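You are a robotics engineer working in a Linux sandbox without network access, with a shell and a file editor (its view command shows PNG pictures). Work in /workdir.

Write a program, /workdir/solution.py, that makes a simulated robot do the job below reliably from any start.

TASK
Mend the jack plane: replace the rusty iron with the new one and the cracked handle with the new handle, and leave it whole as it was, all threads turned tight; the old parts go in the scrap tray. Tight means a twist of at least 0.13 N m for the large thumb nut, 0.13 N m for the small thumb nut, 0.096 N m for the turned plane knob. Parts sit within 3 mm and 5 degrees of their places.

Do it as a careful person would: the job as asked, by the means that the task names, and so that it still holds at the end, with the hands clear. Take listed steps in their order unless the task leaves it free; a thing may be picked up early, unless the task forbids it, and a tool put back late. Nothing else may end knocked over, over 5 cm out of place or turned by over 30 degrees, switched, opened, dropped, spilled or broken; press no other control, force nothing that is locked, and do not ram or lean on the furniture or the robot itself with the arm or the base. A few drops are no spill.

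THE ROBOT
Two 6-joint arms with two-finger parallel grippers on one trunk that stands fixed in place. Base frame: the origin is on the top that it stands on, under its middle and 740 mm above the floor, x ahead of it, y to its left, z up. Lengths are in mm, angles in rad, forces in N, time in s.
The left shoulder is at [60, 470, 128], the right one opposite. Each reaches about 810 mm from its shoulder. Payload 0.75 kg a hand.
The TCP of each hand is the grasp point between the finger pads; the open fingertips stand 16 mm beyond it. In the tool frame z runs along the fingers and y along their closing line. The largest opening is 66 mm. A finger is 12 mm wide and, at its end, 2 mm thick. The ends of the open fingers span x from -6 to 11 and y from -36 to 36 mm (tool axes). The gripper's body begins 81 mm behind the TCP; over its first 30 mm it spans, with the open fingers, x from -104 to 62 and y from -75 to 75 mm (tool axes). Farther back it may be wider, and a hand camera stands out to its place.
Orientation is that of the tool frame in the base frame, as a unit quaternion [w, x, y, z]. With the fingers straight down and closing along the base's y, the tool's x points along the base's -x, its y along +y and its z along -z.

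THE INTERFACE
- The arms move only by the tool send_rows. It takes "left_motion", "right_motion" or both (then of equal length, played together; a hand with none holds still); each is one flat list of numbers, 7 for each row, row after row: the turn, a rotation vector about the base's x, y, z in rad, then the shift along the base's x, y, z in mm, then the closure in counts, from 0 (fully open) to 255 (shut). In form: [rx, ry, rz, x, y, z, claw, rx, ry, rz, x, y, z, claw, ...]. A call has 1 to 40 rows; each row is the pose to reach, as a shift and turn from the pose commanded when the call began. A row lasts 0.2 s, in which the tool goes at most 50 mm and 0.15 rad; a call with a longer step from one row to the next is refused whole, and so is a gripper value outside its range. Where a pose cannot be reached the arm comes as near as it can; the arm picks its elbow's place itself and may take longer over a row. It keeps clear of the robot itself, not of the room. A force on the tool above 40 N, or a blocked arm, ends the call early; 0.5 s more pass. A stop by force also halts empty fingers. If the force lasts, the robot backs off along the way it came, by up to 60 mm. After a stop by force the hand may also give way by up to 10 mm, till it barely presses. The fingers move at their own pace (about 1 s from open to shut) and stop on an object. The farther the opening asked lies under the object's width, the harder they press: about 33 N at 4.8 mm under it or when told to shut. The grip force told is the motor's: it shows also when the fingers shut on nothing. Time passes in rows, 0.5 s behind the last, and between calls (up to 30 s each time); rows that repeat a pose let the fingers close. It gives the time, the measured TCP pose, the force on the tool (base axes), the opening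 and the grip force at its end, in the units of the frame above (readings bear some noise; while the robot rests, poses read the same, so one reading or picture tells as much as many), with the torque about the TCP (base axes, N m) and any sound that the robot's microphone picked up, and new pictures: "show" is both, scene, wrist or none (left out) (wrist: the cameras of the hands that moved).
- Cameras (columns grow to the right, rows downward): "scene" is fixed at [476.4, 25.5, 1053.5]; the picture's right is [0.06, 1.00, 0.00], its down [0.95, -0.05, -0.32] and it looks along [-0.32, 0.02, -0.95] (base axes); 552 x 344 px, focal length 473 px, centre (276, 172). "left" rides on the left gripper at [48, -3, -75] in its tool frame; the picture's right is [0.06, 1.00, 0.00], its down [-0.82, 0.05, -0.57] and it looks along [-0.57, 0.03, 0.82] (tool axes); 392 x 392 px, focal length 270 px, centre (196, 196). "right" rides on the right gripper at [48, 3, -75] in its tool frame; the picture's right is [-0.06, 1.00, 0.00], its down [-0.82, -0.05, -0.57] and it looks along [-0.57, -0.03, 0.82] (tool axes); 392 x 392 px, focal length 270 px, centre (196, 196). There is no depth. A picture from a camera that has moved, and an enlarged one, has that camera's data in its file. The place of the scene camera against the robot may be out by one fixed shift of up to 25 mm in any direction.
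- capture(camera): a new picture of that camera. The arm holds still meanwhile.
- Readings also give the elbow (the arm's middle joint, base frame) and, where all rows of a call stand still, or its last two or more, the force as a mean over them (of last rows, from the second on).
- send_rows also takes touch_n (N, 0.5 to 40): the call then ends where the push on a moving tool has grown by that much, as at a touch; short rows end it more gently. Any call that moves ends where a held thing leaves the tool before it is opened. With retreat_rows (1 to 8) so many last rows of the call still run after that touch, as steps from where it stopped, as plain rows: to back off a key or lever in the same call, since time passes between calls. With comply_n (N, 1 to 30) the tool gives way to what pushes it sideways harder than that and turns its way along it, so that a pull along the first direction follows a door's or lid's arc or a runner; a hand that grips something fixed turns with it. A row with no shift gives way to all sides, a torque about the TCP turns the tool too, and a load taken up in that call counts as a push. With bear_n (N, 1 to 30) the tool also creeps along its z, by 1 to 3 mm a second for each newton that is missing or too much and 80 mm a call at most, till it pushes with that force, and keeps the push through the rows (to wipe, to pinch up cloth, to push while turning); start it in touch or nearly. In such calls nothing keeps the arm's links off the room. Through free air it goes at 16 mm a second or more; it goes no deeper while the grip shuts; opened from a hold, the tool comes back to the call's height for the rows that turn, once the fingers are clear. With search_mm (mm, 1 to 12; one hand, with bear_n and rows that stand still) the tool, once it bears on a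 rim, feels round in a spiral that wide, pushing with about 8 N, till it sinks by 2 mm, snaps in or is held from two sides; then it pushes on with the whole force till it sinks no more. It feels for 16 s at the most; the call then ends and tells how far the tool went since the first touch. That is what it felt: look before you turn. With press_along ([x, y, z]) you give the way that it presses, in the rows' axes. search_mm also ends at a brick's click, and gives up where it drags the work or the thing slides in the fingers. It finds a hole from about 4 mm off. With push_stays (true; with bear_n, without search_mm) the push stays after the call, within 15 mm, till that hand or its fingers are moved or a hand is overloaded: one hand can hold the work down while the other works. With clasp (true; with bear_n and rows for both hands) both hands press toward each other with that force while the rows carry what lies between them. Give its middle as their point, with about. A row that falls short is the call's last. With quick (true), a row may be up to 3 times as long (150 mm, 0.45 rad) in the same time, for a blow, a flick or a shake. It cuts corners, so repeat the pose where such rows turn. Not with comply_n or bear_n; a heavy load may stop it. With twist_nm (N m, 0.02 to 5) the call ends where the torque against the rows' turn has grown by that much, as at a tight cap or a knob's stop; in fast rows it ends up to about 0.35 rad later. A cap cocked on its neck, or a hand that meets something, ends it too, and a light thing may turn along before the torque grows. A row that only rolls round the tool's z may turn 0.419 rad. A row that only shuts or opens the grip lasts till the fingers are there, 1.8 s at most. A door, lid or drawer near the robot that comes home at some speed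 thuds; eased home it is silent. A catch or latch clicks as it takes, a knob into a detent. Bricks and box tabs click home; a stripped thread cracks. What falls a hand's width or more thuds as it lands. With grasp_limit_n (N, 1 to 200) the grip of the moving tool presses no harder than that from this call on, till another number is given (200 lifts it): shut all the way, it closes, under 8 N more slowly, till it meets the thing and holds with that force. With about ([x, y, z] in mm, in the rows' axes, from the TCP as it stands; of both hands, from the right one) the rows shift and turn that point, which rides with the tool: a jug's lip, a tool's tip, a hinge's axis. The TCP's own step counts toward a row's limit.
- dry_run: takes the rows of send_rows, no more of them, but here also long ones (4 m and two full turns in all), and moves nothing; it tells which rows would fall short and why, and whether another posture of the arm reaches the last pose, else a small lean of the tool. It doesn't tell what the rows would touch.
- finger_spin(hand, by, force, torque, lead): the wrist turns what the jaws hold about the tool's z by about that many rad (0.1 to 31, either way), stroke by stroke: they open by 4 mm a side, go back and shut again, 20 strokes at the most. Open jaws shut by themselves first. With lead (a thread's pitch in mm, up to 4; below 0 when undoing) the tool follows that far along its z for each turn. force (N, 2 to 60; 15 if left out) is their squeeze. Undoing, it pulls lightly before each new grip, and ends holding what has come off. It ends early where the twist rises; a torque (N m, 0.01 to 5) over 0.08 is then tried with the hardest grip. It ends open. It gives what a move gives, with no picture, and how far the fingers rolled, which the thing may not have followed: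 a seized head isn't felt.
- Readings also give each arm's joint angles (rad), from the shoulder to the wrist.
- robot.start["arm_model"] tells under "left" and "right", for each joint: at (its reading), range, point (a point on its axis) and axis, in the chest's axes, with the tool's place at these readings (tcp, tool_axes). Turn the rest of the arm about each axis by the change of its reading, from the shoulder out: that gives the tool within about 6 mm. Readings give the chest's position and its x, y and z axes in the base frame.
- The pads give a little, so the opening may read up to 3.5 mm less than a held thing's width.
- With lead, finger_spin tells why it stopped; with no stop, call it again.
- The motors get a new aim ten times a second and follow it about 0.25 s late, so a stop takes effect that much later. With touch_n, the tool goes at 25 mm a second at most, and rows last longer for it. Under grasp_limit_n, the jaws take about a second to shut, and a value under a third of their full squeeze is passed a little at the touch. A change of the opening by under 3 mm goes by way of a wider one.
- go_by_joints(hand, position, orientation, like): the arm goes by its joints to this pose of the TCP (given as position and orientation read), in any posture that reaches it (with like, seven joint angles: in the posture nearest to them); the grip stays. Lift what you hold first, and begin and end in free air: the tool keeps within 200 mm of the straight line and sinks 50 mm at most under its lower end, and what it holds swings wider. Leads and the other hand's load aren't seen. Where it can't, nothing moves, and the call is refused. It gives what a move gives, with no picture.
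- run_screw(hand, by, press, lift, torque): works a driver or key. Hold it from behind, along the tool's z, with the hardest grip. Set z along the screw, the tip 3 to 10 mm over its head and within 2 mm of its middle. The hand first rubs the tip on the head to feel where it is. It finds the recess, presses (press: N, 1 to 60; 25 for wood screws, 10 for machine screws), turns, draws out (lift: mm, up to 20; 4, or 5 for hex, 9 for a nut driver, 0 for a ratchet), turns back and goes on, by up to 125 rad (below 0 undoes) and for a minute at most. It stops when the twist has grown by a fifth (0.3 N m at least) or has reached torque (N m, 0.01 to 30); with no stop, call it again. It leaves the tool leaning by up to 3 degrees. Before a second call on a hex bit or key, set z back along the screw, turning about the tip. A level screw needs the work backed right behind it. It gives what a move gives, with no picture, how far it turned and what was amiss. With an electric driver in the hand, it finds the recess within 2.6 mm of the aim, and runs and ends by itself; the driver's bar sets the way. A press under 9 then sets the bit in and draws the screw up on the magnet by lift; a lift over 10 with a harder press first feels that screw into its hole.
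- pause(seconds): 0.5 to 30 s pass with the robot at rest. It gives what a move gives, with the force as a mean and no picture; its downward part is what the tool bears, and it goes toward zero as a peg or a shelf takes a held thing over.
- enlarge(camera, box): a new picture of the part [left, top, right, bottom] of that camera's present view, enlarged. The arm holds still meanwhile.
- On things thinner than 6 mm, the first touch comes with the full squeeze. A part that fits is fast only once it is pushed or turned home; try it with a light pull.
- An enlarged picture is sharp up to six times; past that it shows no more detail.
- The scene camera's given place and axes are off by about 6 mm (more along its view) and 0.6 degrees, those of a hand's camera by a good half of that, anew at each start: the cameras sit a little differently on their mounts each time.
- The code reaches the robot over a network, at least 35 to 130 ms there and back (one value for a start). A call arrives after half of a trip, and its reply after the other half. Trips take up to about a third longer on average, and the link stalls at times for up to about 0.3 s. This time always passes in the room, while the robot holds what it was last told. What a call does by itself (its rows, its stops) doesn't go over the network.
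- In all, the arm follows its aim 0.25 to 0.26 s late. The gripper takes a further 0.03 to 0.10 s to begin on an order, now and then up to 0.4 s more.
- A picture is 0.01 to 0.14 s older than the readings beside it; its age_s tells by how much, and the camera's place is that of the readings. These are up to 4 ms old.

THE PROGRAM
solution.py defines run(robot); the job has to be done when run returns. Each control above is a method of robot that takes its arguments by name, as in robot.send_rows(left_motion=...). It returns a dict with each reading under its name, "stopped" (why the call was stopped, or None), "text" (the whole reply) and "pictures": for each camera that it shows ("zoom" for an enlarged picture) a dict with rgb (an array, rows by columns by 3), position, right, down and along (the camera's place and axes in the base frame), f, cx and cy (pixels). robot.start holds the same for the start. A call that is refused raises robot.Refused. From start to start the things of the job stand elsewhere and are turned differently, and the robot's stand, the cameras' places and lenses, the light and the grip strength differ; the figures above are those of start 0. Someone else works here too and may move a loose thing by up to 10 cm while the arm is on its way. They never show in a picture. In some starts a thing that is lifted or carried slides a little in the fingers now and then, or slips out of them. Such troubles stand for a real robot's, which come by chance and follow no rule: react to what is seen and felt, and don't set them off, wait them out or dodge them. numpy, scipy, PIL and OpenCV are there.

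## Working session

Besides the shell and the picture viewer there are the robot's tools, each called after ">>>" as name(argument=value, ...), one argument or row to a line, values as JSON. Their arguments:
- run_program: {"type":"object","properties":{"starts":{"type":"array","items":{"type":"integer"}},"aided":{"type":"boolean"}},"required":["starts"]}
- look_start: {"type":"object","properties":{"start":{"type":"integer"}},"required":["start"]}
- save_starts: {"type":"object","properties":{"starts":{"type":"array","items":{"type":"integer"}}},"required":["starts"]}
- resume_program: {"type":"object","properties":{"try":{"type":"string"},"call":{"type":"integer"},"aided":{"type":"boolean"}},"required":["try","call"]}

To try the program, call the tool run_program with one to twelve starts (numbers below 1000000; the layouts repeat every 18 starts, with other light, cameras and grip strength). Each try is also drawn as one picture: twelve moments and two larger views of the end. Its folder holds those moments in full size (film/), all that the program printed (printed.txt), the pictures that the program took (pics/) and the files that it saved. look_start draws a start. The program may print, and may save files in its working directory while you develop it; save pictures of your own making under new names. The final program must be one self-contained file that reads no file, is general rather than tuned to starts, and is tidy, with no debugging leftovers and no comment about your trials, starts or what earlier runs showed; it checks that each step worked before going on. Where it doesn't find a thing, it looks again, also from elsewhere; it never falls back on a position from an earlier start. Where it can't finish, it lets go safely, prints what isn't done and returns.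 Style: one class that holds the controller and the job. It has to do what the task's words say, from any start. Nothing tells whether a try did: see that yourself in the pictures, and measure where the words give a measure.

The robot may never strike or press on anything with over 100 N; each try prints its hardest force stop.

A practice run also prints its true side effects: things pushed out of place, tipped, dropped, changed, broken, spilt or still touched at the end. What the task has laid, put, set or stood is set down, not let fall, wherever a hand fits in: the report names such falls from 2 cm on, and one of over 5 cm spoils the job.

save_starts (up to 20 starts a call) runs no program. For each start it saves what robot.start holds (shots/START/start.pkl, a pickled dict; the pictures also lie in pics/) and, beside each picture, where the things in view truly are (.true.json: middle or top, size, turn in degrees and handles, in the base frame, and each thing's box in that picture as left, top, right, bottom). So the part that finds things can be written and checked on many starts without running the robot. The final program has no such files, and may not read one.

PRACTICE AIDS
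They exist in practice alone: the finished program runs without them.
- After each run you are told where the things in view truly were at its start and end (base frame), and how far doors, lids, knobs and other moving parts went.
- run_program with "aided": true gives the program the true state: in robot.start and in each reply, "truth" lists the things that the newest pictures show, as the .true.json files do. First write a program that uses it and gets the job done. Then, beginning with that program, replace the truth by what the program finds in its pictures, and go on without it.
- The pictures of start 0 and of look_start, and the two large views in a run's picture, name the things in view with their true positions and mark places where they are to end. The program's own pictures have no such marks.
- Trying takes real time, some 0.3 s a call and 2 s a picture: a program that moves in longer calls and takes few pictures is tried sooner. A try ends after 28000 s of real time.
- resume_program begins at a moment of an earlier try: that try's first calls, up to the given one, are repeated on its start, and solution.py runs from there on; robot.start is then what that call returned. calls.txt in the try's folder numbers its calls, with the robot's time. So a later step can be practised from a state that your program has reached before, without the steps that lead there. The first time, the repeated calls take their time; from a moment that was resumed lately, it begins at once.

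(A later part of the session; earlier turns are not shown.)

```bash
cd /workdir && cat src/e_work.py
```

```text
    # ----------------------------------------------------------------------- planning
    def height(self, name):
        """How far a part is over its seat."""
        return (inv(self.places["plane"]) @ self.place_of(name))[2, 3] - PARTS[name]["seat"][2, 3]

    def on_bolt(self, name):
        return norm((inv(self.places["plane"]) @ self.place_of(name) - PARTS[name]["seat"])[:2, 3]) < 7

    def in_tray(self, name):
        points = moved(inv(self.places["tray"]) @ self.place_of(name), FOOTPRINTS[name])
        return name in self.places and (abs(points.mean(axis=0)[:2]) < (70, 95)).all() and points[:, 2].min() < 14

    def lies_ready(self, name):
        """Whether a part rests the right way up on the mat, with room round it."""
        place = self.place_of(name)
        lying = place @ inv(PARTS[name]["lying"])
        return (name in self.places and tilt(lying) < 5 and abs(lying[2, 3]) < 5 and self.margin(place[None, :3, 3]) > 20
                and self.rooms(name, [place], 1)[0] > 8)

    def strain(self, hand, tool, opening, points, lift):
        """What speaks against working with the tool at this pose and so far over it; infinite where it cannot."""
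        joints, back, above = self.solve(hand, tool), tool @ pose((0, 0, -70)), pose((0, 0, lift)) @ tool
        if joints is None:
            return np.inf
        room = min(self.clearance(way, opening, points) for way in (tool, (tool + back) / 2, back, above))
        onward = (self.solve(hand, way, joints) for way in (back, above))
        if room < -1.5 or any(angles is None or abs(angles - joints).max() > 2 for angles in onward):
            return np.inf
        reach = norm(tool[:2, 3] - 200 * tool[:2, 2] - SHOULDERS[hand])
        return (2 / max(room, 0.25) - 4 * min(room, 0) + max(reach - 400, 220 - reach, 0) / 150
                + 2 * max(1.5 - leeway(self.arms[hand], joints), 0) + max(abs(joints[5]) - 2.6, 0)
                + max(self.trespass(tool), self.trespass(back)) / 12 + 0.3 * (hand != self.busy))

    def gape(self, tool, width, points):
        """How much wider than a thing the fingers open to get round it: less than usual where there is no room."""
        return max((GAPE, 9, 5), key=lambda gape: min(self.clearance(tool, width + gape, points), 0))

    def takes(self, name, place, grips, lift=60):
        """The easiest ways to take a part from a place with these grips, one of each kind: cost, hand and grip."""
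        points, takes = self.obstacles([name]), {}
        for grip, cost in grips:
            tool, width = place @ grip, span(name, grip)
            if tool[2, 2] < -0.2 and self.clearance(tool, width, points) > -1:
                gape = self.gape(tool, width, points)
                for hand in HANDS:
                    takes.setdefault((hand, *squared(name, grip).round(1).flat), []).append(
                        (cost + (GAPE - gape) / 3 + 1.5 * self.failures[name, hand, grip.tobytes()]
                         + self.strain(hand, tool, width + gape, points, lift), hand, grip))
        takes = sorted((min(kind, key=first) for kind in takes.values()), key=first)
        return [take for take in takes[:20] if take[0] < np.inf]

    def plan(self, name, targets, worst=np.inf, onward=None, place=None):
        """The hand, grip and target that serve best to move a part, or None; early targets are preferred.

        Grips have to be better than worst. onward tells whether the work can go on from a target. With place, the
        part is imagined to rest there."""
        if not targets:
            return None
        grips = [(grip, cost) for grip, cost in self.grips[name]
                 if cost < worst and (targets[0][0] @ squared(name, grip))[2, 2] < -0.4]
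        if place is not None:
            takes = self.takes(name, place, grips)
        else:
            takes = [(0, hand, inv(grip)) for hand, (held, grip) in self.held.items() if held == name] or self.takes(
                name, self.place_of(name), grips, PARTS[name]["entry"] + 25 if self.on_bolt(name) else 60)
        points, best = self.obstacles([name]), (np.inf, None)
        for rank, (target, lift) in enumerate(targets):
            choice = best
            for cost, hand, grip in takes:
                hold = squared(name, grip)
                if cost + 0.03 * rank + 0.2 < choice[0] and (target @ hold)[2, 2] < -0.4:
                    tool = target @ hold if lift > 70 else landing(name, target, hold)
                    cost += 0.03 * rank + self.strain(hand, tool, span(name, grip) + GAPE, points, lift)
                    choice = min(choice, (cost, (hand, grip, target)), key=first)
            if choice is not best and (onward is None or onward(target)):
                best = choice
        return best[1]

    def rooms(self, name, targets, floor):
        """The room, seen from above, that a part would have at each of the targets."""
        points = self.obstacles([name])
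        taken = cKDTree(points[points[:, 2] > floor][:, :2])
        return taken.query([moved(target, FOOTPRINTS[name])[:, :2] for target in targets])[0].min(axis=1)

    def spots(self, name, near, rest):
        """Places on the bare bench with room round them for a part that rests in that way, the nearest first."""
        cells = GRID[::4, ::5][(norm(GRID[::4, ::5] - near, axis=2) < 280) & (self.margins[::4, ::5] > 45)]
        targets = [pose((*cell, 0), yaw) @ rest for cell in cells for yaw in range(0, 360, 45)]
        targets = [target for target in targets if self.margin(moved(target, FOOTPRINTS[name])).min() > 30]
        if not targets:
            return []
        rooms = self.rooms(name, targets, 1)
        middles = np.array(targets)[:, :2, 3]
        order = np.argsort(norm(middles - near, axis=1) + 4 * np.maximum(45 - rooms, 0)
                           + 2 * np.maximum(170 - norm(middles, axis=1), 0) + 3 * np.maximum(20 - middles[:, 0], 0)
                           + np.maximum(90 - self.margin(middles), 0) + 2 * np.maximum(abs(middles[:, 1]) - 380, 0))
        order = order[rooms[order] > 14]
        return [(targets[k], 60) for k in np.r_[order[:24], order[24:600:7]]]

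    def rest_spots(self, name):
        """Places on the rest from which the new iron can be taken to its seat, the easiest first."""
        if name != "new iron" or "rest" not in self.places:
            return []
        points, seat = self.obstacles([name]), self.places["plane"] @ IRON_SEAT

        def cost(target):
            return min(self.strain(hand, target @ grip, span(name, grip) + GAPE, points, 60)
                       + self.strain(hand, seat @ grip, span(name, grip) + GAPE, points, 75)
                       for hand in HANDS for grip, cost in PARTS[name]["grips"] if cost < 2)

        targets = [self.places["rest"] @ pose((0, y, 0), yaw) @ pose((x, 0, 0))
                   for x, y, yaw in product((6, 15), (8, 35), (0, 180, 172, -172))]
        costs = np.array([cost(target) for target in targets])
        return [(targets[k], 60) for k in np.argsort(costs) if costs[k] < min(costs.min() + 3, 99)]

    def tray_spots(self, name, rest):
        """Places on the tray's floor for a part that rests in that way; an iron goes to one side, to leave room."""
        tray = self.places["tray"]
        layout = np.array(list(product((-40, -15, 0, 15, 40), (-60, -45, 0, 45, 60), (0, 90, 180, 270))))
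        targets = [tray @ pose((x, y, 4), yaw) @ rest for x, y, yaw in layout]
        rooms = self.rooms(name, targets, tray[2, 3] + 5.5)
        order = np.argsort(-np.minimum(rooms, 22) - 9 * ("iron" in name) * (layout[:, 1] != 0), kind="stable")
        return [(targets[k], 60) for k in order[rooms[order] > 12]]

    def swing(self, hand, name):
        """The widest range of the last joint in which the hand can work a nut or the knob."""
        place, points = self.places["plane"] @ PARTS[name]["seat"], self.obstacles([name])
        tool, best, low = place @ PARTS[name]["grips"][0][0], (0.0, 0.0), None
        joints = self.solve(hand, tool)
        joints = self.solve(hand, tool @ pose(yaw=180)) if joints is None else joints
        if joints is None or self.solve(hand, pose((0, 0, 45)) @ self.tool(hand, joints), joints) is None:
            return best
        for angle in np.linspace(-2.9, 2.9, 30):
            tool = self.tool(hand, np.r_[joints[:5], angle])
            clear = self.clearance(tool, PARTS[name]["width"] + GAPE, points[points[:, 2] > place[2, 3]]) > 2
            low = (angle if low is None else low) if clear and self.trespass(tool) < 15 else None
            if low is not None and angle - low > best[1] - best[0]:
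                best = low, angle
        return best

    # ----------------------------------------------------------------------- handling
    def approach(self, hand, name, grip):
        """Brings the open fingers round a part, looking all the way; grip is the tool's pose on the part."""
        thing, width = "plane" if name in self.fitted else name, span(name, grip)
        opening = width + self.gape(self.place_of(name) @ grip, width, self.obstacles([name]))
        self.set_opening(hand, opening, grasp_limit_n=200)
        if thing in self.turns:
            sides = [self.place_of(name) @ grip @ pose((0, 0, -50), yaw) for yaw in (150, -150, 100, -100)]
            points = self.obstacles()
            for tool in [tool for tool in sides if self.strain(hand, tool, opening, points, 0) < 2][:1]:
                self.travel(hand, tool)
                self.look(hand, thing)
        self.travel(hand, self.place_of(name) @ grip @ pose((0, 0, -70)))
        self.look(hand, thing)
        self.glide(hand, self.place_of(name) @ grip @ pose((0, 0, -35)))
        self.settle(hand, self.place_of(name) @ grip @ pose((0, 0, -35)), 2)
        self.look(hand, thing)
        self.glide(hand, self.place_of(name) @ grip, 10)
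        self.look(hand, thing)
        self.settle(hand, self.place_of(name) @ grip)

    def close(self, hand, name, width, force=200):
        self.set_opening(hand, 0, grasp_limit_n=force)
        if abs(self.opening(hand) - width + 1.5) > 3:
            raise RuntimeError(f"the fingers missed the {name}")
        self.widths[hand] = self.opening(hand)

    def take(self, hand, name, place):
        """Notes that the hand holds the part, which is at that place."""
        self.held[hand] = name, inv(squared(name, inv(place) @ self.tool(hand)))
        self.fitted.discard(name)
        self.places.pop(name, None)

    def lose(self, hand):
        """Notes that the load has to be looked for under the hand."""
        name = self.held[hand][0]
        place = self.place_of(name) if self.on_bolt(name) else levelled(name, self.place_of(name))
        del self.held[hand]
        self.assume(name, place, 8, 15)
        self.lost.add(name)

    def rise(self, hand, height):
        self.glide(hand, pose((0, 0, height)) @ self.tool(hand), 10)

    def pull(self, hand, goal, **options):
        """Takes the load up to the goal; tells, by the lag and the force, whether it came freely."""
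        self.glide(hand, goal, 7, **options)
        return 1.5 * (goal - self.tool(hand))[2, 3] - self.now[hand + "_contact_force"][2] < 14

    def lift(self, hand):
        """Lifts the load along its bolt or away from what is near, by stages so that one that sticks is felt."""
        load, tool, points = self.held[hand], self.tool(hand), self.obstacles()

        def room(way):
            tools = [pose(share * way) @ tool for share in (0.4, 1)]
            if self.solve(hand, tools[1]) is None:
                return -np.inf
            return sum(min(self.clearance(tool, self.opening(hand), points, load), 10) for tool in tools)

        if self.on_bolt(load[0]):
            way = np.array([0, 0, max(PARTS[load[0]]["entry"] + 15 - self.height(load[0]), 16)])
        else:
            ways = [moved(pose(yaw=yaw), (aside, 0, 40)) for aside in (0, 15) for yaw in range(0, 360, 45)]
            way = max(ways, key=lambda way: room(way) - norm(way[:2]) / 5)
        for share in np.linspace(16 / way[2], 1, 1 + int(way[2] / 14)):
            if self.line(hand, self.joints(hand), pose(share * way) @ tool, 5) is None:
                return
            if not self.pull(hand, pose(share * way) @ tool):
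                self.glide(hand, tool, 6)
                self.lose(hand)
                raise RuntimeError(f"the {load[0]} sticks")

    def centre(self, hand, name, force=200):
        """Shuts the fingers on a loose nut, which slides into the middle between them."""
        self.close(hand, name, PARTS[name]["width"], force)
        tool = self.tool(hand)
        self.places[name] = pose(-tool[:3, 1] * (inv(tool) @ self.places[name])[1, 3]) @ self.places[name]

    def grip_nut(self, hand, name, grip):
        """Grips a loose nut crosswise first, where there is room, so that it ends on the wrist's axis."""
        opening, points, tool = span(name, grip) + GAPE, self.obstacles([name]), self.place_of(name) @ grip
        angle = self.reach(hand, tool)[5]
        turns = [turn for turn in (90, -90, 60, -60) if abs(angle - np.radians(turn)) < 2.9 and all(
            self.strain(hand, tool @ pose(yaw=yaw), opening, points, 0) < 3 for yaw in (turn / 2, turn))]
        self.approach(hand, name, grip @ pose(yaw=turns[0] if turns else 0))
        if turns:
            self.centre(hand, name, 16)
            self.set_opening(hand, opening)
            self.roll(hand, angle)
        self.centre(hand, name)

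    def pick(self, hand, name, grip):
        if hand in self.held:
            return
        self.failures[name, hand, grip.tobytes()] += 1
        if name in self.turns and tilt(grip) > 170 and tilt(self.place_of(name)) < 30:
            self.grip_nut(hand, name, grip)
        else:
            self.approach(hand, name, grip)
            self.close(hand, name, span(name, grip))
        self.take(hand, name, self.place_of(name))
        self.lift(hand)
        self.inspect(self.photo(hand))
        self.failures[name, hand, grip.tobytes()] -= 1

    def let_go(self, hand):
        """Opens the fingers and draws them back."""
        del self.held[hand]
        self.set_opening(hand, self.widths[hand] + GAPE)
        self.glide(hand, self.tool(hand) @ pose((0, 0, -45)), 12)

    def put(self, hand, target, support=None):
        """Sets the load down on the bench, or on a support whose place is checked first."""
        name = self.held[hand][0]
        self.travel(hand, pose((0, 0, 45)) @ landing(name, target, inv(self.held[hand][1])))
        if support:
            on_support = inv(self.places[support]) @ target
            self.look(hand, support)
            target = self.places[support] @ on_support
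        else:
            self.inspect(self.photo(hand))
        tool = landing(name, target, inv(self.held[hand][1]))
        self.glide(hand, pose((0, 0, 10)) @ tool, 10)
        self.settle(hand, pose((0, 0, 10)) @ tool, 1.5)
        for height in (6, 2.5, -0.5, -3.5):
< truncated lines 267-324 >
...p = self.places["plane"] @ pose((*aside, height)) @ PARTS[name]["seat"], self.held[hand][1]
        if name not in self.turns:
            return seat @ pose(yaw=yaw) @ inv(grip)
        return seat @ gripping((0, 0, -FINGERTIP), heading(inv(seat) @ self.tool(hand)) + 180) @ pose(-grip[:3, 3])

    def thread(self, hand, name, depth, attempt, **options):
        """Feeds the load's hole so far over the end of its bolt, a little aside on later attempts.

        The shoulder alone makes the last of the way, since each further joint would scatter it sideways."""
        entry = PARTS[name]["entry"]
        inward = unit(moved(inv(self.places["plane"]), (*SHOULDERS[hand], 0))[:2] - PARTS[name]["seat"][:2, 3])
        aside = 0.4 * inward + moved(pose(yaw=137 * attempt), (0.75 * np.sqrt(max(attempt - 1, 0)), 0, 0))[:2]
        self.glide(hand, self.over_seat(hand, name, entry + 5), 8)
        self.look(hand, "plane")
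        joints = self.reach(hand, self.over_seat(hand, name, entry - 1, aside), self.joints(hand))
        self.settle(hand, self.tool(hand, self.dipped(hand, joints, -4.5)), 0.45, self.held[hand][1][:3, 3], 10)
        self.play(hand, [self.dipped(hand, self.joints(hand), self.height(name) - entry + depth)], 2.5, **options)

    def lower(self, hand, name, height, pace, yaw=0.0):
        """Lowers the load along its bolt; gives how far it stays over that height."""
        self.glide(hand, self.over_seat(hand, name, height, yaw=yaw), pace)
        self.look(hand, "plane")
        return self.height(name) - height

    def jiggle(self, hand, name, height, pace, allowance):
        """Lowers the load to that height, and turns it to and fro about its bolt if it catches on the way."""
        for yaw in (0, 2, 0, -2, 0, 4, 0, -4, 0):
            if self.lower(hand, name, height, pace, yaw) < allowance and yaw == 0:
                return
        raise RuntimeError(f"the {name} does not go down to its seat")

    def verify(self, hand, name):
        """Checks that a part sits on its seat, from several sides if one look leaves doubt."""
        place = self.gauge(name, self.look(hand, "plane"))
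        if place is None or not self.seated(name, place, 1.6 if name in self.turns else 1):
            self.assume(name, self.place_of(name) if place is None else place, 3, 3)
            if not self.study(hand, name):
                self.lost.add(name)
            if name not in self.fitted or self.slack(name) > 2.5:
                raise RuntimeError(f"the {name} does not sit right")

    # ----------------------------------------------------------------------- threads
    def wrist_for(self, name):
        """The hand that works a thread best, and the range of its last joint there."""
        place = self.places["plane"] @ PARTS[name]["seat"]
        swings = {hand: self.swing(hand, name) for hand in self.held or HANDS}
        hand = max(swings, key=lambda hand: min(np.ptp(swings[hand]), 4) - norm(place[:2, 3] - SHOULDERS[hand]) / 60
                   - 99 * (np.ptp(swings[hand]) < 0.75))
        if np.ptp(swings[hand]) < 0.75:
            raise RuntimeError(f"there is no room to turn the {name}")
        return hand, *swings[hand]

    def round_grip(self, hand, name, angle, height=0.0):
        """The tool's pose on a seated nut or knob, so high over the usual grip, with the last joint at that angle."""
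        seat, grip = self.places["plane"] @ PARTS[name]["seat"], pose((0, 0, height)) @ PARTS[name]["grips"][0][0]
        for yaw in (0, 180):
            joints = self.solve(hand, seat @ grip @ pose(yaw=yaw))
            if joints is not None:
                return grip @ pose(yaw=yaw + np.degrees(joints[5] - angle))
        raise RuntimeError(f"the {hand} arm cannot reach the {name}")

    def regrip(self, hand, name, angle, force=200):
        """Opens, turns the wrist back to that angle, centres the fingers anew and shuts them."""
        self.set_opening(hand, PARTS[name]["width"] + GAPE)
        if self.adrift[hand]:
            self.anchor(hand)
        self.roll(hand, angle)
        self.look(hand, "plane")
        self.settle(hand, self.place_of(name) @ self.round_grip(hand, name, self.joints(hand)[5], self.slack(name)), 0.7)
        self.close(hand, name, PARTS[name]["width"], force)

    def tug(self, hand):
        """Pulls a nut lightly upward; tells whether it came free, and else goes back."""
        tool, aim = self.tool(hand), self.aims[hand]
        if all(self.pull(hand, pose((0, 0, height)) @ tool, relax=False) for height in (7, 15)):
            return True
        self.send(hand, [(self.aims[hand] + aim) / 2, aim, aim])
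        return False

    def unscrew(self, name):
        """Runs a nut off its bolt and lifts it."""
        hand, low, high = self.wrist_for(name)
        self.approach(hand, name, self.round_grip(hand, name, low, self.slack(name)))
        self.close(hand, name, PARTS[name]["width"])
        self.turns[name] = self.slack(name) / PITCH
        while self.turns[name] < 2 * TURNS:
            self.roll(hand, high)
            self.turns[name] += (high - low) / (2 * np.pi)
            grip = inv(self.tool(hand)) @ pose((0, 0, self.slack(name))) @ self.place_of(name)
            if self.turns[name] > TURNS - 0.5 and self.tug(hand):
                self.take(hand, name, self.tool(hand) @ grip)
                self.rise(hand, 12)
                self.look(hand, "plane")
                return
            self.regrip(hand, name, low)
        raise RuntimeError(f"the {name} does not come off")

    def start_nut(self, name):
        """Sets a nut on its bolt and turns it till the thread has it; gives the hand and the range of its wrist."""
        entry, seat = PARTS[name]["entry"], PARTS[name]["seat"]
        self.fetch(name, [self.places["plane"] @ seat @ pose(yaw=yaw) for yaw in range(0, 360, 45)])
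        hand, low, high = self.wrist_for(name)
        self.travel(hand, self.places["plane"] @ seat @ self.round_grip(hand, name, low, entry + 25))
        for angle in ((low + high) / 2, high):
            self.look(hand, "plane")
            self.roll(hand, angle)
        self.look(hand, "plane")
        for attempt in range(9):
            self.thread(hand, name, entry - TURNS * PITCH + 4, attempt, relax=False)
            self.roll(hand, low, 0.3)
            self.ease(hand)
            if not self.tug(hand):
                del self.held[hand]
                self.fitted.add(name)
                self.turns[name] = TURNS - (high - low) / (2 * np.pi)
                return hand, low, high
            self.roll(hand, high)
        raise RuntimeError(f"the thread does not take the {name}")

    def wring(self, hand, needed):
        """Turns the wrist on in steps that shrink as the twist grows; gives the greatest twist that lasted."""
        twists = [0.0] * 4
        while len(twists) < 22 and np.mean(twists[-4:]) < 2 * needed:
            step = np.clip(1000 * (3.3 * needed - twists[-1]) / STIFFNESS[5], 0, 0.025)
            self.send(hand, [self.aims[hand] - step * np.eye(6)[5]] * 2)
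            twists.append(self.now[hand + "_torque"][2])
        return np.convolve(twists, np.ones(4) / 4).max()

    def tighten(self, hand, name, angle):
        """Turns a nut or the knob in short strokes with the full grip; tells whether it has got tight.

        It has once it bears twice the twist that it needs, or, where the fingers slip before that, a third
        more than it needs in several strokes."""
        needed, firm = PARTS[name]["torque"], 0
        for stroke in range(8):
            self.regrip(hand, name, angle)
            twist = self.wring(hand, needed)
            self.turns[name] -= (angle - self.joints(hand)[5]) / (2 * np.pi)
            firm += twist > 1.35 * needed
            if twist >= 2 * needed or firm == 4:
                self.set_opening(hand, PARTS[name]["width"] + GAPE)
                self.rise(hand, 35)
                return True
            if stroke > 0 and twist < 0.6 * needed:
                break
        return False

    # ----------------------------------------------------------------------- the steps
    def stand_up(self, name):
        if tilt(self.place_of(name)) > 10 or self.held:
            self.pictures = []
            self.lay_out(name, self.place_of(name)[:2, 3])

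    def set_aside(self, name):
        if name in self.fitted and name in self.turns:
            self.unscrew(name)
        if not self.lies_ready(name):
            self.lay_out(name, self.place_of(name)[:2, 3])

    def scrap(self, name):
        """Takes an old part to the tray, if need be by way of a spot that the other hand reaches."""
        if self.in_tray(name):
            return
        spots = self.tray_spots(name, posture(name, self.place_of(name))[0])
        if not self.move(name, spots, 3 if self.on_bolt(name) else np.inf, support="tray"):
            spots = self.tray_spots(name, PARTS[name]["lying"])
            self.lay_out(name, (self.places["tray"] + self.place_of(name))[:2, 3] / 2,
                         lambda place: self.plan(name, spots, place=place))
            self.move(name, spots, support="tray")
        if not self.in_tray(name):
            raise RuntimeError(f"the {name} is not in the tray")

    def fit(self, name):
        """Puts an iron, the cap or a handle over its bolt and down on its seat."""
        if name in self.fitted:
            return
        entry, hand = PARTS[name]["entry"], self.fetch(name, [self.places["plane"] @ PARTS[name]["seat"]])
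        self.travel(hand, self.over_seat(hand, name, entry + 20))
        self.look(hand, "plane")
        for attempt in range(9):
            self.thread(hand, name, 5, attempt)
            if self.lower(hand, name, entry - 9, 3) < 3.7:
                break
        else:
            raise RuntimeError(f"the {name} does not go over its bolt")
        for height in (*np.arange(entry - 17, 20, -25), 14, 6):
            self.jiggle(hand, name, height, 6, 3)
            self.settle(hand, self.over_seat(hand, name, height), 0.5, self.held[hand][1][:3, 3], 3)
        self.jiggle(hand, name, -2, 3, 4)
        self.fitted.add(name)
        self.let_go(hand)
        self.verify(hand, name)

    def screw_on(self, name):
        """Runs a nut or the knob home and turns it tight."""
        if name in self.fitted and name != "knob" and abs(self.turns[name]) > 2.5:
            self.unscrew(name)
        if name in self.fitted:
            hand, low, high = self.wrist_for(name)
            self.approach(hand, name, self.round_grip(hand, name, high, self.slack(name)))
        else:
            hand, low, high = self.start_nut(name)
        home = self.turns[name] == 0
        while not (home and self.tighten(hand, name, min(high, (low + high) / 2 + 0.25))):
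            if self.turns[name] < -4:
                raise RuntimeError(f"the {name} does not run home")
            self.regrip(hand, name, high, 16)
            home = not self.roll(hand, low, 0.3 if self.turns[name] > 1.5 else 0.15, twist_nm=0.09)
            self.turns[name] -= (high - self.joints(hand)[5]) / (2 * np.pi)
        if self.turns[name] > 2.5:
            raise RuntimeError(f"the {name} jams on its bolt")
        self.turns[name] = 0.0
        if name != "knob":
            self.verify(hand, name)

    # ----------------------------------------------------------------------- the whole
    def back_off(self):
        """Gets the working hand clear after a mishap."""
        hand = self.busy
        if hand in self.held and not self.holds(hand):
            self.lose(hand)
        if hand not in self.held and self.claws[hand] == 255:
            self.set_opening(hand, self.opening(hand) + GAPE)
        if self.adrift[hand]:
            self.anchor(hand)
        if hand in self.held:
            self.lift(hand)
        elif self.clearance(self.tool(hand), self.opening(hand), self.obstacles()) < 25:
            tool = self.tool(hand)
            goals = (tool @ pose((0, 0, -55)), tool @ pose((0, 0, -25)), pose((0, 0, 30)) @ tool)
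            for goal in [goal for goal in goals if self.line(hand, self.joints(hand), goal, 9)][:1]:
                self.glide(hand, goal, 12)

    def recover(self, name, tries):
        """Finds again what has been lost; if nothing has, starts afresh with the part that was being worked on."""
        if self.busy:
            self.back_off()
        if name and not self.lost:
            if self.held:
                self.lay_out(name, self.place_of(name)[:2, 3])
            self.lost = {"plane", name} - self.fitted
        for thing in sorted(self.lost | ({"plane"} if name and tries > 1 else set()), key=lambda thing: thing in PARTS):
            self.search(thing)

    def attempt(self, step, name):
        """Does a step, and after a mishap recovers and tries again; tells whether it got done."""
        for tries in range(7):
            try:
                if tries:
                    self.recover(name, tries)
                step(name) if name else step()
                return True
            except (RuntimeError, ValueError, LookupError, self.robot.Refused) as mishap:
                print(f"Mishap: {mishap}.")
        return False

    def unload(self):
        """Sets down at a free spot what a hand still holds."""
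        for hand, (name, _) in list(self.held.items()):
            for rest in resting(name):
                if self.on_bolt(name) or self.move(name, self.spots(name, self.tool(hand)[:2, 3], rest)):
                    break

    def withdraw(self):
        """Lowers a load that has found no spot till it rests, lets go of it, and takes the hands away from the work."""
        for hand in list(self.held):
            while self.now[hand + "_contact_force"][2] < 6 and self.tool(hand)[2, 3] > FINGERTIP:
                self.rise(hand, -8)
            self.let_go(hand)
        if self.busy:
            self.park(self.busy)

    def mend(self):
        """Does the job. The large nut is tightened once more at the end, since what it clamps may have settled."""
        steps = [(self.survey, None), (self.stand_up, "new handle"), (self.locate, "new iron"),
                 (self.set_aside, "large nut"), (self.set_aside, "cap"), (self.scrap, "rusty iron"),
                 (self.fit, "new iron"), (self.fit, "cap"), (self.screw_on, "large nut"),
                 (self.set_aside, "small nut"), (self.scrap, "cracked handle"), (self.fit, "new handle"),
                 (self.screw_on, "small nut"), (self.screw_on, "knob"), (self.screw_on, "large nut")]
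        while steps and self.attempt(*steps[0]):
            del steps[0]
        for step in (self.unload, self.withdraw):
            self.lost.clear()
            self.attempt(step, None)
        undone = ", ".join(f"{step.__name__.replace('_', ' ')} {name or 'the bench'}" for step, name in steps)
        print(f"Not done: {undone}." if undone else "The plane is mended.")


def run(robot):
    PlaneMender(robot).mend()
```

```bash
cd /workdir && sed -n 262,330p src/e_work.py; cat sim.py
```

```text
            self.inspect(self.photo(hand))
        tool = landing(name, target, inv(self.held[hand][1]))
        self.glide(hand, pose((0, 0, 10)) @ tool, 10)
        self.settle(hand, pose((0, 0, 10)) @ tool, 1.5)
        for height in (6, 2.5, -0.5, -3.5):
            self.glide(hand, pose((0, 0, height)) @ tool, 4, relax=False)
            if self.now[hand + "_contact_force"][2] > 5:
                break
        self.ease(hand)
        shift = (self.place_of(name) - target)[:2, 3]
        self.assume(name, pose((*shift, 0)) @ target, (0.2, 0.2, 3), (2, 2, 0.3))
        self.let_go(hand)
        self.look(hand, name)

    def move(self, name, targets, worst=np.inf, onward=None, support=None):
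        """Takes a part to one of the targets; tells whether there was a way to."""
        choice = self.plan(name, targets, worst, onward)
        if choice is not None:
            hand, grip, target = choice
            self.pick(hand, name, grip)
            self.put(hand, target, support)
        return choice is not None

    def turn_over(self, name, near):
        """Sets a part down so that the next move can bring it nearer to the right way up; tells if there was a way."""
        rests = resting(name)

        def onward(place, better):
            spots = [pose((*place[:2, 3], 0), yaw) for yaw in range(0, 360, 45)]
            return any(self.plan(name, [(spot @ rest, 60) for spot in spots], place=place) for rest in better)

        return any(self.move(name, self.spots(name, near, rests[k]), onward=partial(onward, better=rests[:k]))
                   for k in range(1, len(rests)))

    def lay_out(self, name, near, onward=None):
        """Sets a part the right way up on its rest or near a point, if possible where the work can go on from."""
        if self.move(name, self.rest_spots(name)):
            return
        for _ in range(4):
            spots = self.spots(name, near, PARTS[name]["lying"])
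            checks = (onward, None) if onward else (None,)
            if any(self.move(name, spots, worst, check) for check in checks for worst in (3, np.inf)):
                return
            if not self.turn_over(name, near):
                break
        raise RuntimeError(f"there is no way to set the {name} down")

    def fetch(self, name, seats):
        """Takes a part in a grip that serves for one of these poses on its seat; gives the hand."""
        targets = [(seat, max(PARTS[name]["entry"] + 35, 71)) for seat in seats]
        choice = self.plan(name, targets, 2)
        if choice is None:
            self.lay_out(name, (self.place_of(name) + seats[0])[:2, 3] / 2,
                         lambda place: self.plan(name, targets, 3, place=place))
            choice = self.plan(name, targets, 3)
        if choice is None:
            raise RuntimeError(f"there is no way to bring the {name} to its seat")
        self.pick(choice[0], name, choice[1])
        return choice[0]

    def over_seat(self, hand, name, height, aside=(0, 0), yaw=0.0):
        """The tool's pose that holds the load so high over its seat; a nut keeps the turn that it has."""
        seat, grip = self.places["plane"] @ pose((*aside, height)) @ PARTS[name]["seat"], self.held[hand][1]
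        if name not in self.turns:
            return seat @ pose(yaw=yaw) @ inv(grip)
        return seat @ gripping((0, 0, -FINGERTIP), heading(inv(seat) @ self.tool(hand)) + 180) @ pose(-grip[:3, 3])

    def thread(self, hand, name, depth, attempt, **options):
        """Feeds the load's hole so far over the end of its bolt, a little aside on later attempts.
"""Kinematic dry job: perfect arms, true places, no pictures. sim.py [layouts] (env SEED: shuffle loose things, DROP: chance of a drop)"""
from off import *
import json, sys, os, traceback
from multiprocessing import Pool
TN={'plane':'jack plane','tray':'scrap tray','new iron':'new iron','new handle':'new handle'}
class R:
    class Refused(Exception): pass
class Sim(PlaneMender):
    def joints(s,h): return s.q[h].copy() if hasattr(s,'q') else super().joints(h)
    def opening(s,h): return s.w[h]
    def force(s,h): return 0
    def edges(s,h,j): return np.array([j,j])
    def send(s,h,aims,**o):
        s.q[h]=s.aims[h]=aims[-1]; s.t+=.2*len(aims)+.5
        return 'twist_nm' not in o or (o['twist_nm']<.1 and s.turns[s.part]>.9)
    def anchor(s,h): s.adrift[h]=False
    def set_opening(s,h,w,**o): s.w[h]=w; s.claws[h]=255*(1-w/66); s.t+=1
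    def close(s,h,n,w,force=200): s.w[h]=w-1.5; s.claws[h]=255
    def photo(s,h): s.t+=.8; return {'hand':h}
    def look(s,h,n): return s.photo(h)
    def inspect(s,p): pass
    def verify(s,h,n): pass
    def confirm(s,*a): return True
    def search(s,n):
        assert s.study(s.nearest_hand(n),n),'no view'; s.lost.discard(n)
    def classify(s,*a): pass
    def wring(s,h,n): return 1
    def bevel(s,p): return 1
    def poise(s,n,p): return s.places[n]
    def enlarged(s,*a): return 1
    def tumbled(s,*a): return []
    def tug(s,h): return h not in s.held
    def survey(s):
        for h in HANDS: s.q[h]=s.aims[h]=s.solve(h,PARKED[h])
        list(s.overview())
        for n in ('plane','tray','new handle'): s.search(n)
    def locate(s,n): s.search(n)
    def plan(s,n,*a,**k):
        r=super().plan(n,*a,**k)
        if r and "place" not in k: s.out.append(f"{n.split()[0][:2]}{n.split()[-1][:1]}:{r[0][0]}{180-tilt(s.place_of(n)@r[1]):.0f}>({r[2][0,3]:.0f},{r[2][1,3]:.0f})")
        return r
    def wrist_for(s,n):
        r=super().wrist_for(n); s.out.append(f"{n[0]}@{r[0][0]}{r[2]-r[1]:.1f}"); return r
    def attempt(s,step,n):
        s.part=n
        try: step(n) if n else step(); return True
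        except RuntimeError as e: s.out.append(f"\n   FAIL {step.__name__} {n}: {e} {[f.name for f in traceback.extract_tb(e.__traceback__)][1:]}"); return False
def make(L):
    r=R(); r.start=pickle.load(open(f'shots/{L}/start.pkl','rb')); m=Sim(r); m.q=dict(m.aims); m.w=dict.fromkeys(HANDS,66.); m.t=0; m.out=[]
    t={o['name']:o for o in json.load(open(f'shots/{L}/pics/000_scene.true.json'))['things']}
    for k in range(L+18,78,18): t={**{o['name']:o for o in json.load(open(f'shots/{k}/pics/000_scene.true.json'))['things']},**t}
    for n,k in TN.items(): m.places[n]=pose((*t[k]['centre'][:2],14*(n=='new iron')),t[k]['yaw'])
    m.places['rest']=m.places['new iron']
    if L==1: m.places['new handle']=state('025_start73',1).places['new handle']
    if L==15: m.places['new handle']=state('025_start87',1).places['new handle']
    c=state('025_start79' if L==7 else '025_start78',3); m.margins=np.maximum(c.margins,np.where((abs(GRID[...,0]-(60 if L==7 else 170))<110)&(abs(GRID[...,1])<380),50,-99)).astype(np.float32)
    m.arms['right' if L==7 else 'left']['elbow room']=150
    return m
def one(L):
    m=make(L); t0=time.time(); import io,contextlib
    with contextlib.redirect_stdout(io.StringIO()): m.mend()
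    return f"{L} {m.t:.0f}s cpu{time.time()-t0:.0f} "+' '.join(m.out)
if __name__=='__main__':
    for o in Pool(2).imap(one,[int(a) for a in sys.argv[1:]] or range(18)): print(o,flush=True)
```

```bash
cd /workdir && sed -n 1,330p src/d_job.py
```

```text
# --------------------------------------------------------------------------- the job
ARM_SPREAD = np.r_[[0.014] * 3, [0.05] * 3, [0.01] * 6, [0.005] * 3, [1.5] * 6]
ARM_DRIFT = np.r_[[0.002] * 3, [0.004] * 3, np.zeros(15)]
REACH_DRIFT = np.r_[np.zeros(18), 1, 1, 2.5]
STILL = np.array([0.6, 0.6, 0.8, 1.2, 1.2, 4]) / 1000
TURNS, PITCH = 6.0, 1.0
FAINT = {"tray": 0.1, "cracked handle": 0.18}
OUTLOOKS = ((300, 410, 90), (270, 120, 80), (180, 210, -150), (290, 120, -150), (290, 330, 180))
DETOURS = ((0, 0), (50, 0), (0, 70), (-50, 0), (100, 0), (60, 150))
SHOULDERS = {"left": (60, 470), "right": (60, -470)}
PARKED = {"left": gripping((310, 430, 300)), "right": gripping((310, -430, 300))}


class PlaneMender:
    """Moves the arms, keeps track of the things and of the arms' errors, and does the job."""

    def __init__(self, robot):
        self.robot, self.now = robot, robot.start
        self.arms = {hand: arm_of(robot.start["arm_model"][hand], robot.start["chest position"]) for hand in HANDS}
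        self.aims = {hand: self.joints(hand) for hand in HANDS}
        self.leads = {hand: np.zeros((2, 6)) for hand in HANDS}
        self.claws, self.widths = dict.fromkeys(HANDS, 0.0), {}
        self.grips = {name: [grip for grip in part["grips"] if passes(name, grip[0])] for name, part in PARTS.items()}
        self.mounts = {hand: inv(forward(self.arms[hand], self.joints(hand))[0])
                       @ camera_pose(robot.start["pictures"][hand]) for hand in HANDS}
        self.errors = {hand: np.zeros(21) for hand in HANDS}
        self.looked = dict(self.aims)
        self.slots = {name: 42 + 6 * k + np.arange(6) for k, name in enumerate(MESHES)}
        self.slots.update(left=np.arange(21), right=21 + np.arange(21))
        self.spread = np.diag(np.r_[ARM_SPREAD, ARM_SPREAD, np.zeros(6 * len(MESHES))] ** 2)
        self.places = {"stand": pose()}
        self.fitted = {"knob", "rusty iron", "cap", "large nut", "cracked handle", "small nut"}
        self.held, self.lost, self.failures = {}, set(), Counter()
        self.pictures, self.bare = [], np.zeros(GRID.shape[:2], bool)
        self.margins = np.full(GRID.shape[:2], 99.0, np.float32)
        self.adrift = dict.fromkeys(HANDS, True)
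        self.busy = None
        self.turns = {"large nut": 0.0, "small nut": 0.0, "knob": 0.0}

    # ----------------------------------------------------------------------- readings
    def joints(self, hand):
        """The joint angles, refined by the finer reading of the tool's place."""
        joints = self.arms[hand]["signs"] * np.array(self.now[hand + "_joint angles"])[self.arms[hand]["used"]]
        tool, slopes = forward(self.arms[hand], joints)
        miss = self.now[hand + "_position"] - tool[:3, 3]
        return joints + slopes[3:].T @ np.linalg.solve(slopes[3:] @ slopes[3:].T + 2e4 * np.eye(3), miss)

    def tool(self, hand, joints=None):
        return bent(self.arms[hand], self.joints(hand) if joints is None else joints, self.errors[hand])[0]

    def opening(self, hand):
        return self.now[hand + "_gripper_width"]

    def force(self, hand):
        return norm(self.now[hand + "_contact_force"])

    def solve(self, hand, goal, near=None, give=0):
        return backward(self.arms[hand], goal, self.errors[hand], near, give)

    def reach(self, hand, goal, near=None):
        joints = self.solve(hand, goal, near, 1)
        if joints is None:
            raise RuntimeError(f"the {hand} arm cannot reach its goal")
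        return joints

    def dipped(self, hand, joints, depth):
        """The joint angles after the shoulder alone has lowered the tool by so much."""
        return joints - np.eye(6)[1] * depth / forward(self.arms[hand], joints)[1][5, 1]

    def place_of(self, name):
        for hand, (held, grip) in self.held.items():
            if held == name:
                return self.tool(hand) @ grip
        return self.places["plane"] @ PARTS[name]["seat"] if name in self.fitted else self.places[name]

    # ----------------------------------------------------------------------- moving
    def edges(self, hand, joints):
        """The aims at which the joints come to rest at these angles, on their way down and on their way up."""
        edges = joints + friction(self.arms[hand], joints) + self.leads[hand]
        if hand in self.held:
            name, grip = self.held[hand]
            tool, slopes = forward(self.arms[hand], joints)
            weight = np.array([0, 0, PARTS[name]["weight"]])
            edges += np.r_[np.cross(tool[:3, :3] @ grip[:3, 3], weight), weight] @ slopes / STIFFNESS
        return edges

    def send(self, hand, aims, **options):
        """Sends aims for the joints as rows of the tool; tells whether they ran on without the twist asked for."""
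        for batch in (aims[k:k + 40] for k in range(0, len(aims), 40)):
            origin = forward(self.arms[hand], self.aims[hand])[0]
            rows = [np.r_[gap(origin, forward(self.arms[hand], aim)[0]), self.claws[hand]] for aim in batch]
            self.now = self.robot.send_rows(**{hand + "_motion": np.ravel(rows).tolist()}, **options)
            self.aims[hand] = batch[-1]
            stop = self.now["stopped"] or "out of reach" in self.now["text"] and "fell short of its way"
            if stop:
                self.aims[hand], self.adrift[hand] = self.joints(hand), True
                if "twist_nm" in options and "torque grew" in stop:
                    return False
                raise RuntimeError(f"the {hand} arm {stop}")
        return True

    def play(self, hand, path, pace=40.0, relax=True, **options):
        """Takes the joints through the path, each led by as much as its friction needs, and then eases the lead."""
        last, aims = self.joints(hand), [self.aims[hand]]
        for joints in path:
            down, up = self.edges(hand, joints)
            moving = abs(joints - last) > STILL
            aim = np.where(moving, np.where(joints > last, up, down), aims[-1])
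            last = np.where(moving, joints, last)
            sweep = forward(self.arms[hand], (aim + aims[-1]) / 2)[1] @ (aim - aims[-1])
            count = int(np.ceil(max(norm(sweep[3:]) / pace, norm(sweep[:3]) * 340 / pace, 0.5)))
            aims.extend(np.linspace(aims[-1], aim, count + 1)[1:])
        aims += aims[-1:] * 2 + [self.edges(hand, last).mean(axis=0) if relax else aims[-1]]
        self.send(hand, aims[1:], **options)

    def line(self, hand, start, goal, spacing):
        """The joint angles along the straight way from the start angles to the goal, or None."""
        origin = self.tool(hand, start)
        way, path = gap(origin, goal), [start]
        for share in np.linspace(0, 1, 2 + int(max(norm(way[3:]), 340 * norm(way[:3])) / spacing))[1:]:
            between = nudge(np.r_[share * way[:3], 0, 0, 0]) @ origin
            between[:3, 3] = origin[:3, 3] + share * way[3:]
            path.append(self.solve(hand, between, path[-1], 1))
            if path[-1] is None or abs(path[-1] - path[-2]).max() > 1:
                return None
        return path[1:]

    def glide(self, hand, goal, pace=15.0, **options):
        path = self.line(hand, self.joints(hand), goal, 0.8 * pace)
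        if path is None:
            raise RuntimeError(f"the {hand} arm cannot reach its goal")
        self.play(hand, path, pace, **options)

    def settle(self, hand, goal, tolerance=0.6, point=(0, 0, FINGERTIP), tries=7):
        """Trims the tool's pose in free air with the fewest joints that will do, and learns their friction.

        The tolerance holds sideways for that point of the tool's frame. Tells whether it was met."""
        scale = 1 / np.r_[np.radians([0.9, 0.9, 1.0]), 1, 1, 2.5] / tolerance
        for attempt in range(tries + 1):
            joints, tool = self.joints(hand), self.tool(hand)
            miss = scale * gap(tool @ pose(point), goal @ pose(point))
            if max(norm(miss[:3]), norm(miss[3:5]), abs(miss[5])) < 1:
                return True
            if attempt == tries or self.force(hand) > 15:
                return False
            slopes = forward(self.arms[hand], joints)[1]
            slopes[3:] += np.cross(slopes[:3].T, tool[:3, :3] @ point).T
            step = quietest_step(slopes * scale[:, None], miss)
            self.play(hand, [joints + step], 25)
            short = np.clip(joints + step - self.joints(hand), -0.006, 0.006)
            self.leads[hand] = np.clip(self.leads[hand] + 0.5 * short * [step < -STILL, step > STILL], -0.02, 0.02)

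    def anchor(self, hand):
        """Makes the robot's own aim, which a stop leaves unknown, agree with the one kept here."""
        self.aims[hand], self.adrift[hand] = self.edges(hand, self.joints(hand)).mean(axis=0), False
        tool = forward(self.arms[hand], self.aims[hand])[0]
        x, y, z, w = Rotation.from_matrix(tool[:3, :3]).as_quat().tolist()
        self.now = self.robot.go_by_joints(hand=hand, position=tool[:3, 3].tolist(), orientation=[w, x, y, z],
                                           like=self.now[hand + "_joint angles"])

    def ease(self, hand):
        """Lets the arm stay where it has got to, so that it no longer presses."""
        self.send(hand, [self.edges(hand, self.joints(hand)).mean(axis=0)] * 2)

    def set_opening(self, hand, width, **options):
        self.claws[hand] = float(np.clip(255 * (1 - width / OPEN), 0, 255))
        self.send(hand, [self.aims[hand]], **options)

    # ----------------------------------------------------------------------- keeping clear
    def obstacles(self, without=()):
        names = [name for name in (*self.places, *(self.fitted if "plane" in self.places else ())) if name not in without]
        return np.concatenate([moved(self.place_of(name), SKINS[name]["points"]) for name in names])

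    def clearance(self, tool, opening, points, load=None):
        """The room that the hand and its load have among the points and over the bench."""
        points = moved(inv(tool), points[norm(points - tool[:3, 3] + 70 * tool[:3, 2], axis=1) < 240])
        fingers, body = hand_gaps(points, opening)
        corners = moved(tool, HAND_CORNERS)
        room = min(fingers, body - 4, corners[:, 2].min(), 560 - abs(corners[:, 1]).max())
        if load is not None:
            shape = SKINS[load[0]]["points"]
            room = min(room, box_gap(moved(inv(load[1]), points), shape.min(axis=0), shape.max(axis=0)),
                       moved(tool @ load[1], shape)[:, 2].min())
        return room

    def margin(self, points):
        """How far points lie inside the bench's mat, seen from above."""
        return sampled(self.margins, ((points[..., :2] - GRID[0, 0]) / CELL)[..., ::-1])

    def trespass(self, tool):
        """How far the hand reaches into what may stand beyond the mat and lean away from it, such as the leaflet."""
        corners = moved(tool, HAND_CORNERS)
        return np.max((15 - self.margin(corners) - corners[:, 2] / 2.2) * (corners[:, 2] < 300), initial=0)

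    def route(self, hand, goal):
        """The joint angles along the lowest way to the goal that keeps clear of everything, and a load over the mat."""
        start, end = self.joints(hand), self.reach(hand, goal)
        points, load = self.obstacles(), self.held.get(hand)

        def room(joints):
            return self.clearance(self.tool(hand, joints), self.opening(hand), points, load)

        def stray(joints):
            tool = self.tool(hand, joints)
            return self.trespass(tool), max(70 - self.margin(tool[None, :3, 3])[0], 0) / 2 if load else 0

        def raised(joints, height):
            tool = self.tool(hand, joints)
            for rise in np.linspace(max(height - tool[2, 3], 0), 0, 5):
                way = self.line(hand, joints, pose((0, 0, rise)) @ tool, 30) if rise > 5 else []
                if way is not None:
                    return [joints] + way

        wanted, ways = min(25, room(start) - 2, room(end) - 2), []
        allowed = np.maximum(stray(start), stray(end)) + 5
        low = load or norm((goal - self.tool(hand))[:2, 3]) < 40
        for height, (ahead, aside) in product((0, 150, 190, 230, 270) if low else (150, 190, 230, 270, 100), DETOURS):
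            up, down = raised(start, height), raised(end, height)[::-1]
            middle = (up[-1] + down[0]) / 2
            via = pose((ahead, aside * np.sign(SHOULDERS[hand][1]), 0)) @ self.tool(hand, middle)
            via[2, 3] = max(via[2, 3], height)
            middle = self.solve(hand, via, middle)
            if middle is not None and abs(2 * middle - up[-1] - down[0]).max() < 2:
                count = 2 + int(abs(up[-1] - down[0]).max() / 0.16)
                across = [*np.linspace(up[-1], middle, count)[1:], *np.linspace(middle, down[0], count)[1:]]
                least = min(map(room, up + across + down))
                beyond = np.maximum(np.max(list(map(stray, across)), axis=0) - allowed, 0).sum()
                if least >= min(wanted, 6):
                    ways.append((min(least - wanted, 0) - beyond - 15 * (height == 100),
                                 up[1:] + up[1:][-1:] + across + down[1:]))
                if ways and ways[-1][0] == 0:
                    break
        return max(ways, key=first)[1] if ways else None

    def travel(self, hand, goal):
        """Brings the tool to the goal, after the other hand has made room."""
        if self.busy not in (None, hand):
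            self.park(self.busy)
        self.busy, path = hand, self.route(hand, goal)
        if path is None:
            raise RuntimeError(f"the {hand} arm has no clear way")
        self.leads[hand] *= 0.8
        self.play(hand, path, 30 if hand in self.held else 40)

    def park(self, hand):
        self.travel(hand, PARKED[hand])
        self.busy = None

    def roll(self, hand, angle, rate=0.36, **options):
        """Turns only the last joint to that angle; tells whether it got there without the twist asked for."""
        turn = np.r_[0, 0, 0, 0, 0, angle - self.aims[hand][5]]
        aims = list(np.linspace(self.aims[hand], self.aims[hand] + turn, 2 + int(abs(turn[5]) / rate))[1:])
        return self.send(hand, aims + aims[-1:] * 2, **options)

    # ----------------------------------------------------------------------- seeing
    def photo(self, hand):
        """A picture from a hand's camera, with the state of that arm."""
        self.send(hand, [self.aims[hand]], show="wrist")
        return dict(self.now["pictures"][hand], hand=hand, joints=self.joints(hand), opening=self.opening(hand))

    def camera(self, picture):
        return self.tool(picture["hand"], picture["joints"]) @ self.mounts[picture["hand"]]

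    def calibrate(self, hand):
        """Finds the hand camera's true seat from the outlines of the fingers; tells whether that worked."""
        shots = []
        for width in (20, 42, OPEN):
            self.set_opening(hand, width)
            shots.append((self.photo(hand), self.opening(hand)))
        mount, share = fit_mount(shots, self.mounts[hand])
        if share > 0.8:
            self.mounts[hand] = mount
        return share > 0.8

    def assume(self, name, place, degrees, mm):
        """Starts afresh with a loose thing at a place, unsure by so much about the base's axes."""
        slots = self.slots[name]
        self.places[name] = place
        self.fitted.discard(name)
        self.spread[slots, :] = self.spread[:, slots] = 0
        self.spread[np.ix_(slots, slots)] = own_spread(place, degrees, mm)

    def whole(self, name, without=None):
        """A thing's mesh with the parts that are fitted to it."""
        parts = sorted(self.fitted - {without}) if name == "plane" else []
        return joined(MESHES[name], *[placed(MESHES[part], pose((0, 0, self.slack(part))) @ PARTS[part]["seat"])
                                      for part in parts])

    def slack(self, name):
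        """How far a nut has been run up its bolt."""
        return PITCH * np.clip(self.turns.get(name, 0), 0, TURNS)

    def cover(self, picture, name):
        """What may hide a thing in a picture, in the camera's frame: the fingers, the load and tall things."""
        hand, camera = picture["hand"], self.camera(picture)
        meshes = [placed(finger_mesh(picture["opening"]), inv(self.mounts[hand]))]
        if hand in self.held and self.held[hand][0] != name:
            meshes.append(placed(MESHES[self.held[hand][0]], inv(self.mounts[hand]) @ self.held[hand][1]))
        if name in self.places:
            meshes += [placed(self.whole(other), inv(camera) @ place) for other, place in self.places.items()
                       if other not in (name, "tray", "rest") and norm((place - self.places[name])[:2, 3]) < 170]
        return joined(*meshes)

    def confirm(self, name, picture, starts=1, leniency=0.0):
        """Fits a thing near its known place in a picture and corrects it and the arm; tells if it is there."""
        hand, joints = picture["hand"], picture["joints"]
        slots, change = np.r_[self.slots[hand], self.slots[name]], abs(joints - self.looked[hand])
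        self.spread[self.slots[hand], self.slots[hand]] += (ARM_DRIFT ** 2 * min(1, 0.02 + change.max())
                                                            + REACH_DRIFT ** 2 * min(1, change[:3].max()))
        self.looked[hand] = joints

        def view_with(step):
            tool = bent(self.arms[hand], joints, self.errors[hand] + step[:21])[0]
            return inv(tool @ self.mounts[hand]) @ self.places[name] @ nudge(step[21:])

        centre = view_with(np.zeros(27))
        slopes = np.transpose([step_of(inv(centre) @ view_with(step)) for step in np.eye(27) * 1e-4]) / 1e-4
        spread = slopes @ self.spread[np.ix_(slots, slots)] @ slopes.T + camera_spread(centre, 0.06, 0.2)
        view, share, left = best_fit(picture, self.whole(name), centre, spread, self.cover(picture, name), starts)
        if share < 0.68 - FAINT.get(name, 0) - leniency:
            return False
        gain = self.spread[:, slots] @ slopes.T @ inv(spread)
        step = gain @ step_of(inv(centre) @ view)
        self.spread -= gain @ (spread - left) @ gain.T
        for side in HANDS:
            self.errors[side] = self.errors[side] + step[self.slots[side]]
        for thing in self.places:
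            self.places[thing] = self.places[thing] @ nudge(step[self.slots[thing]])
```

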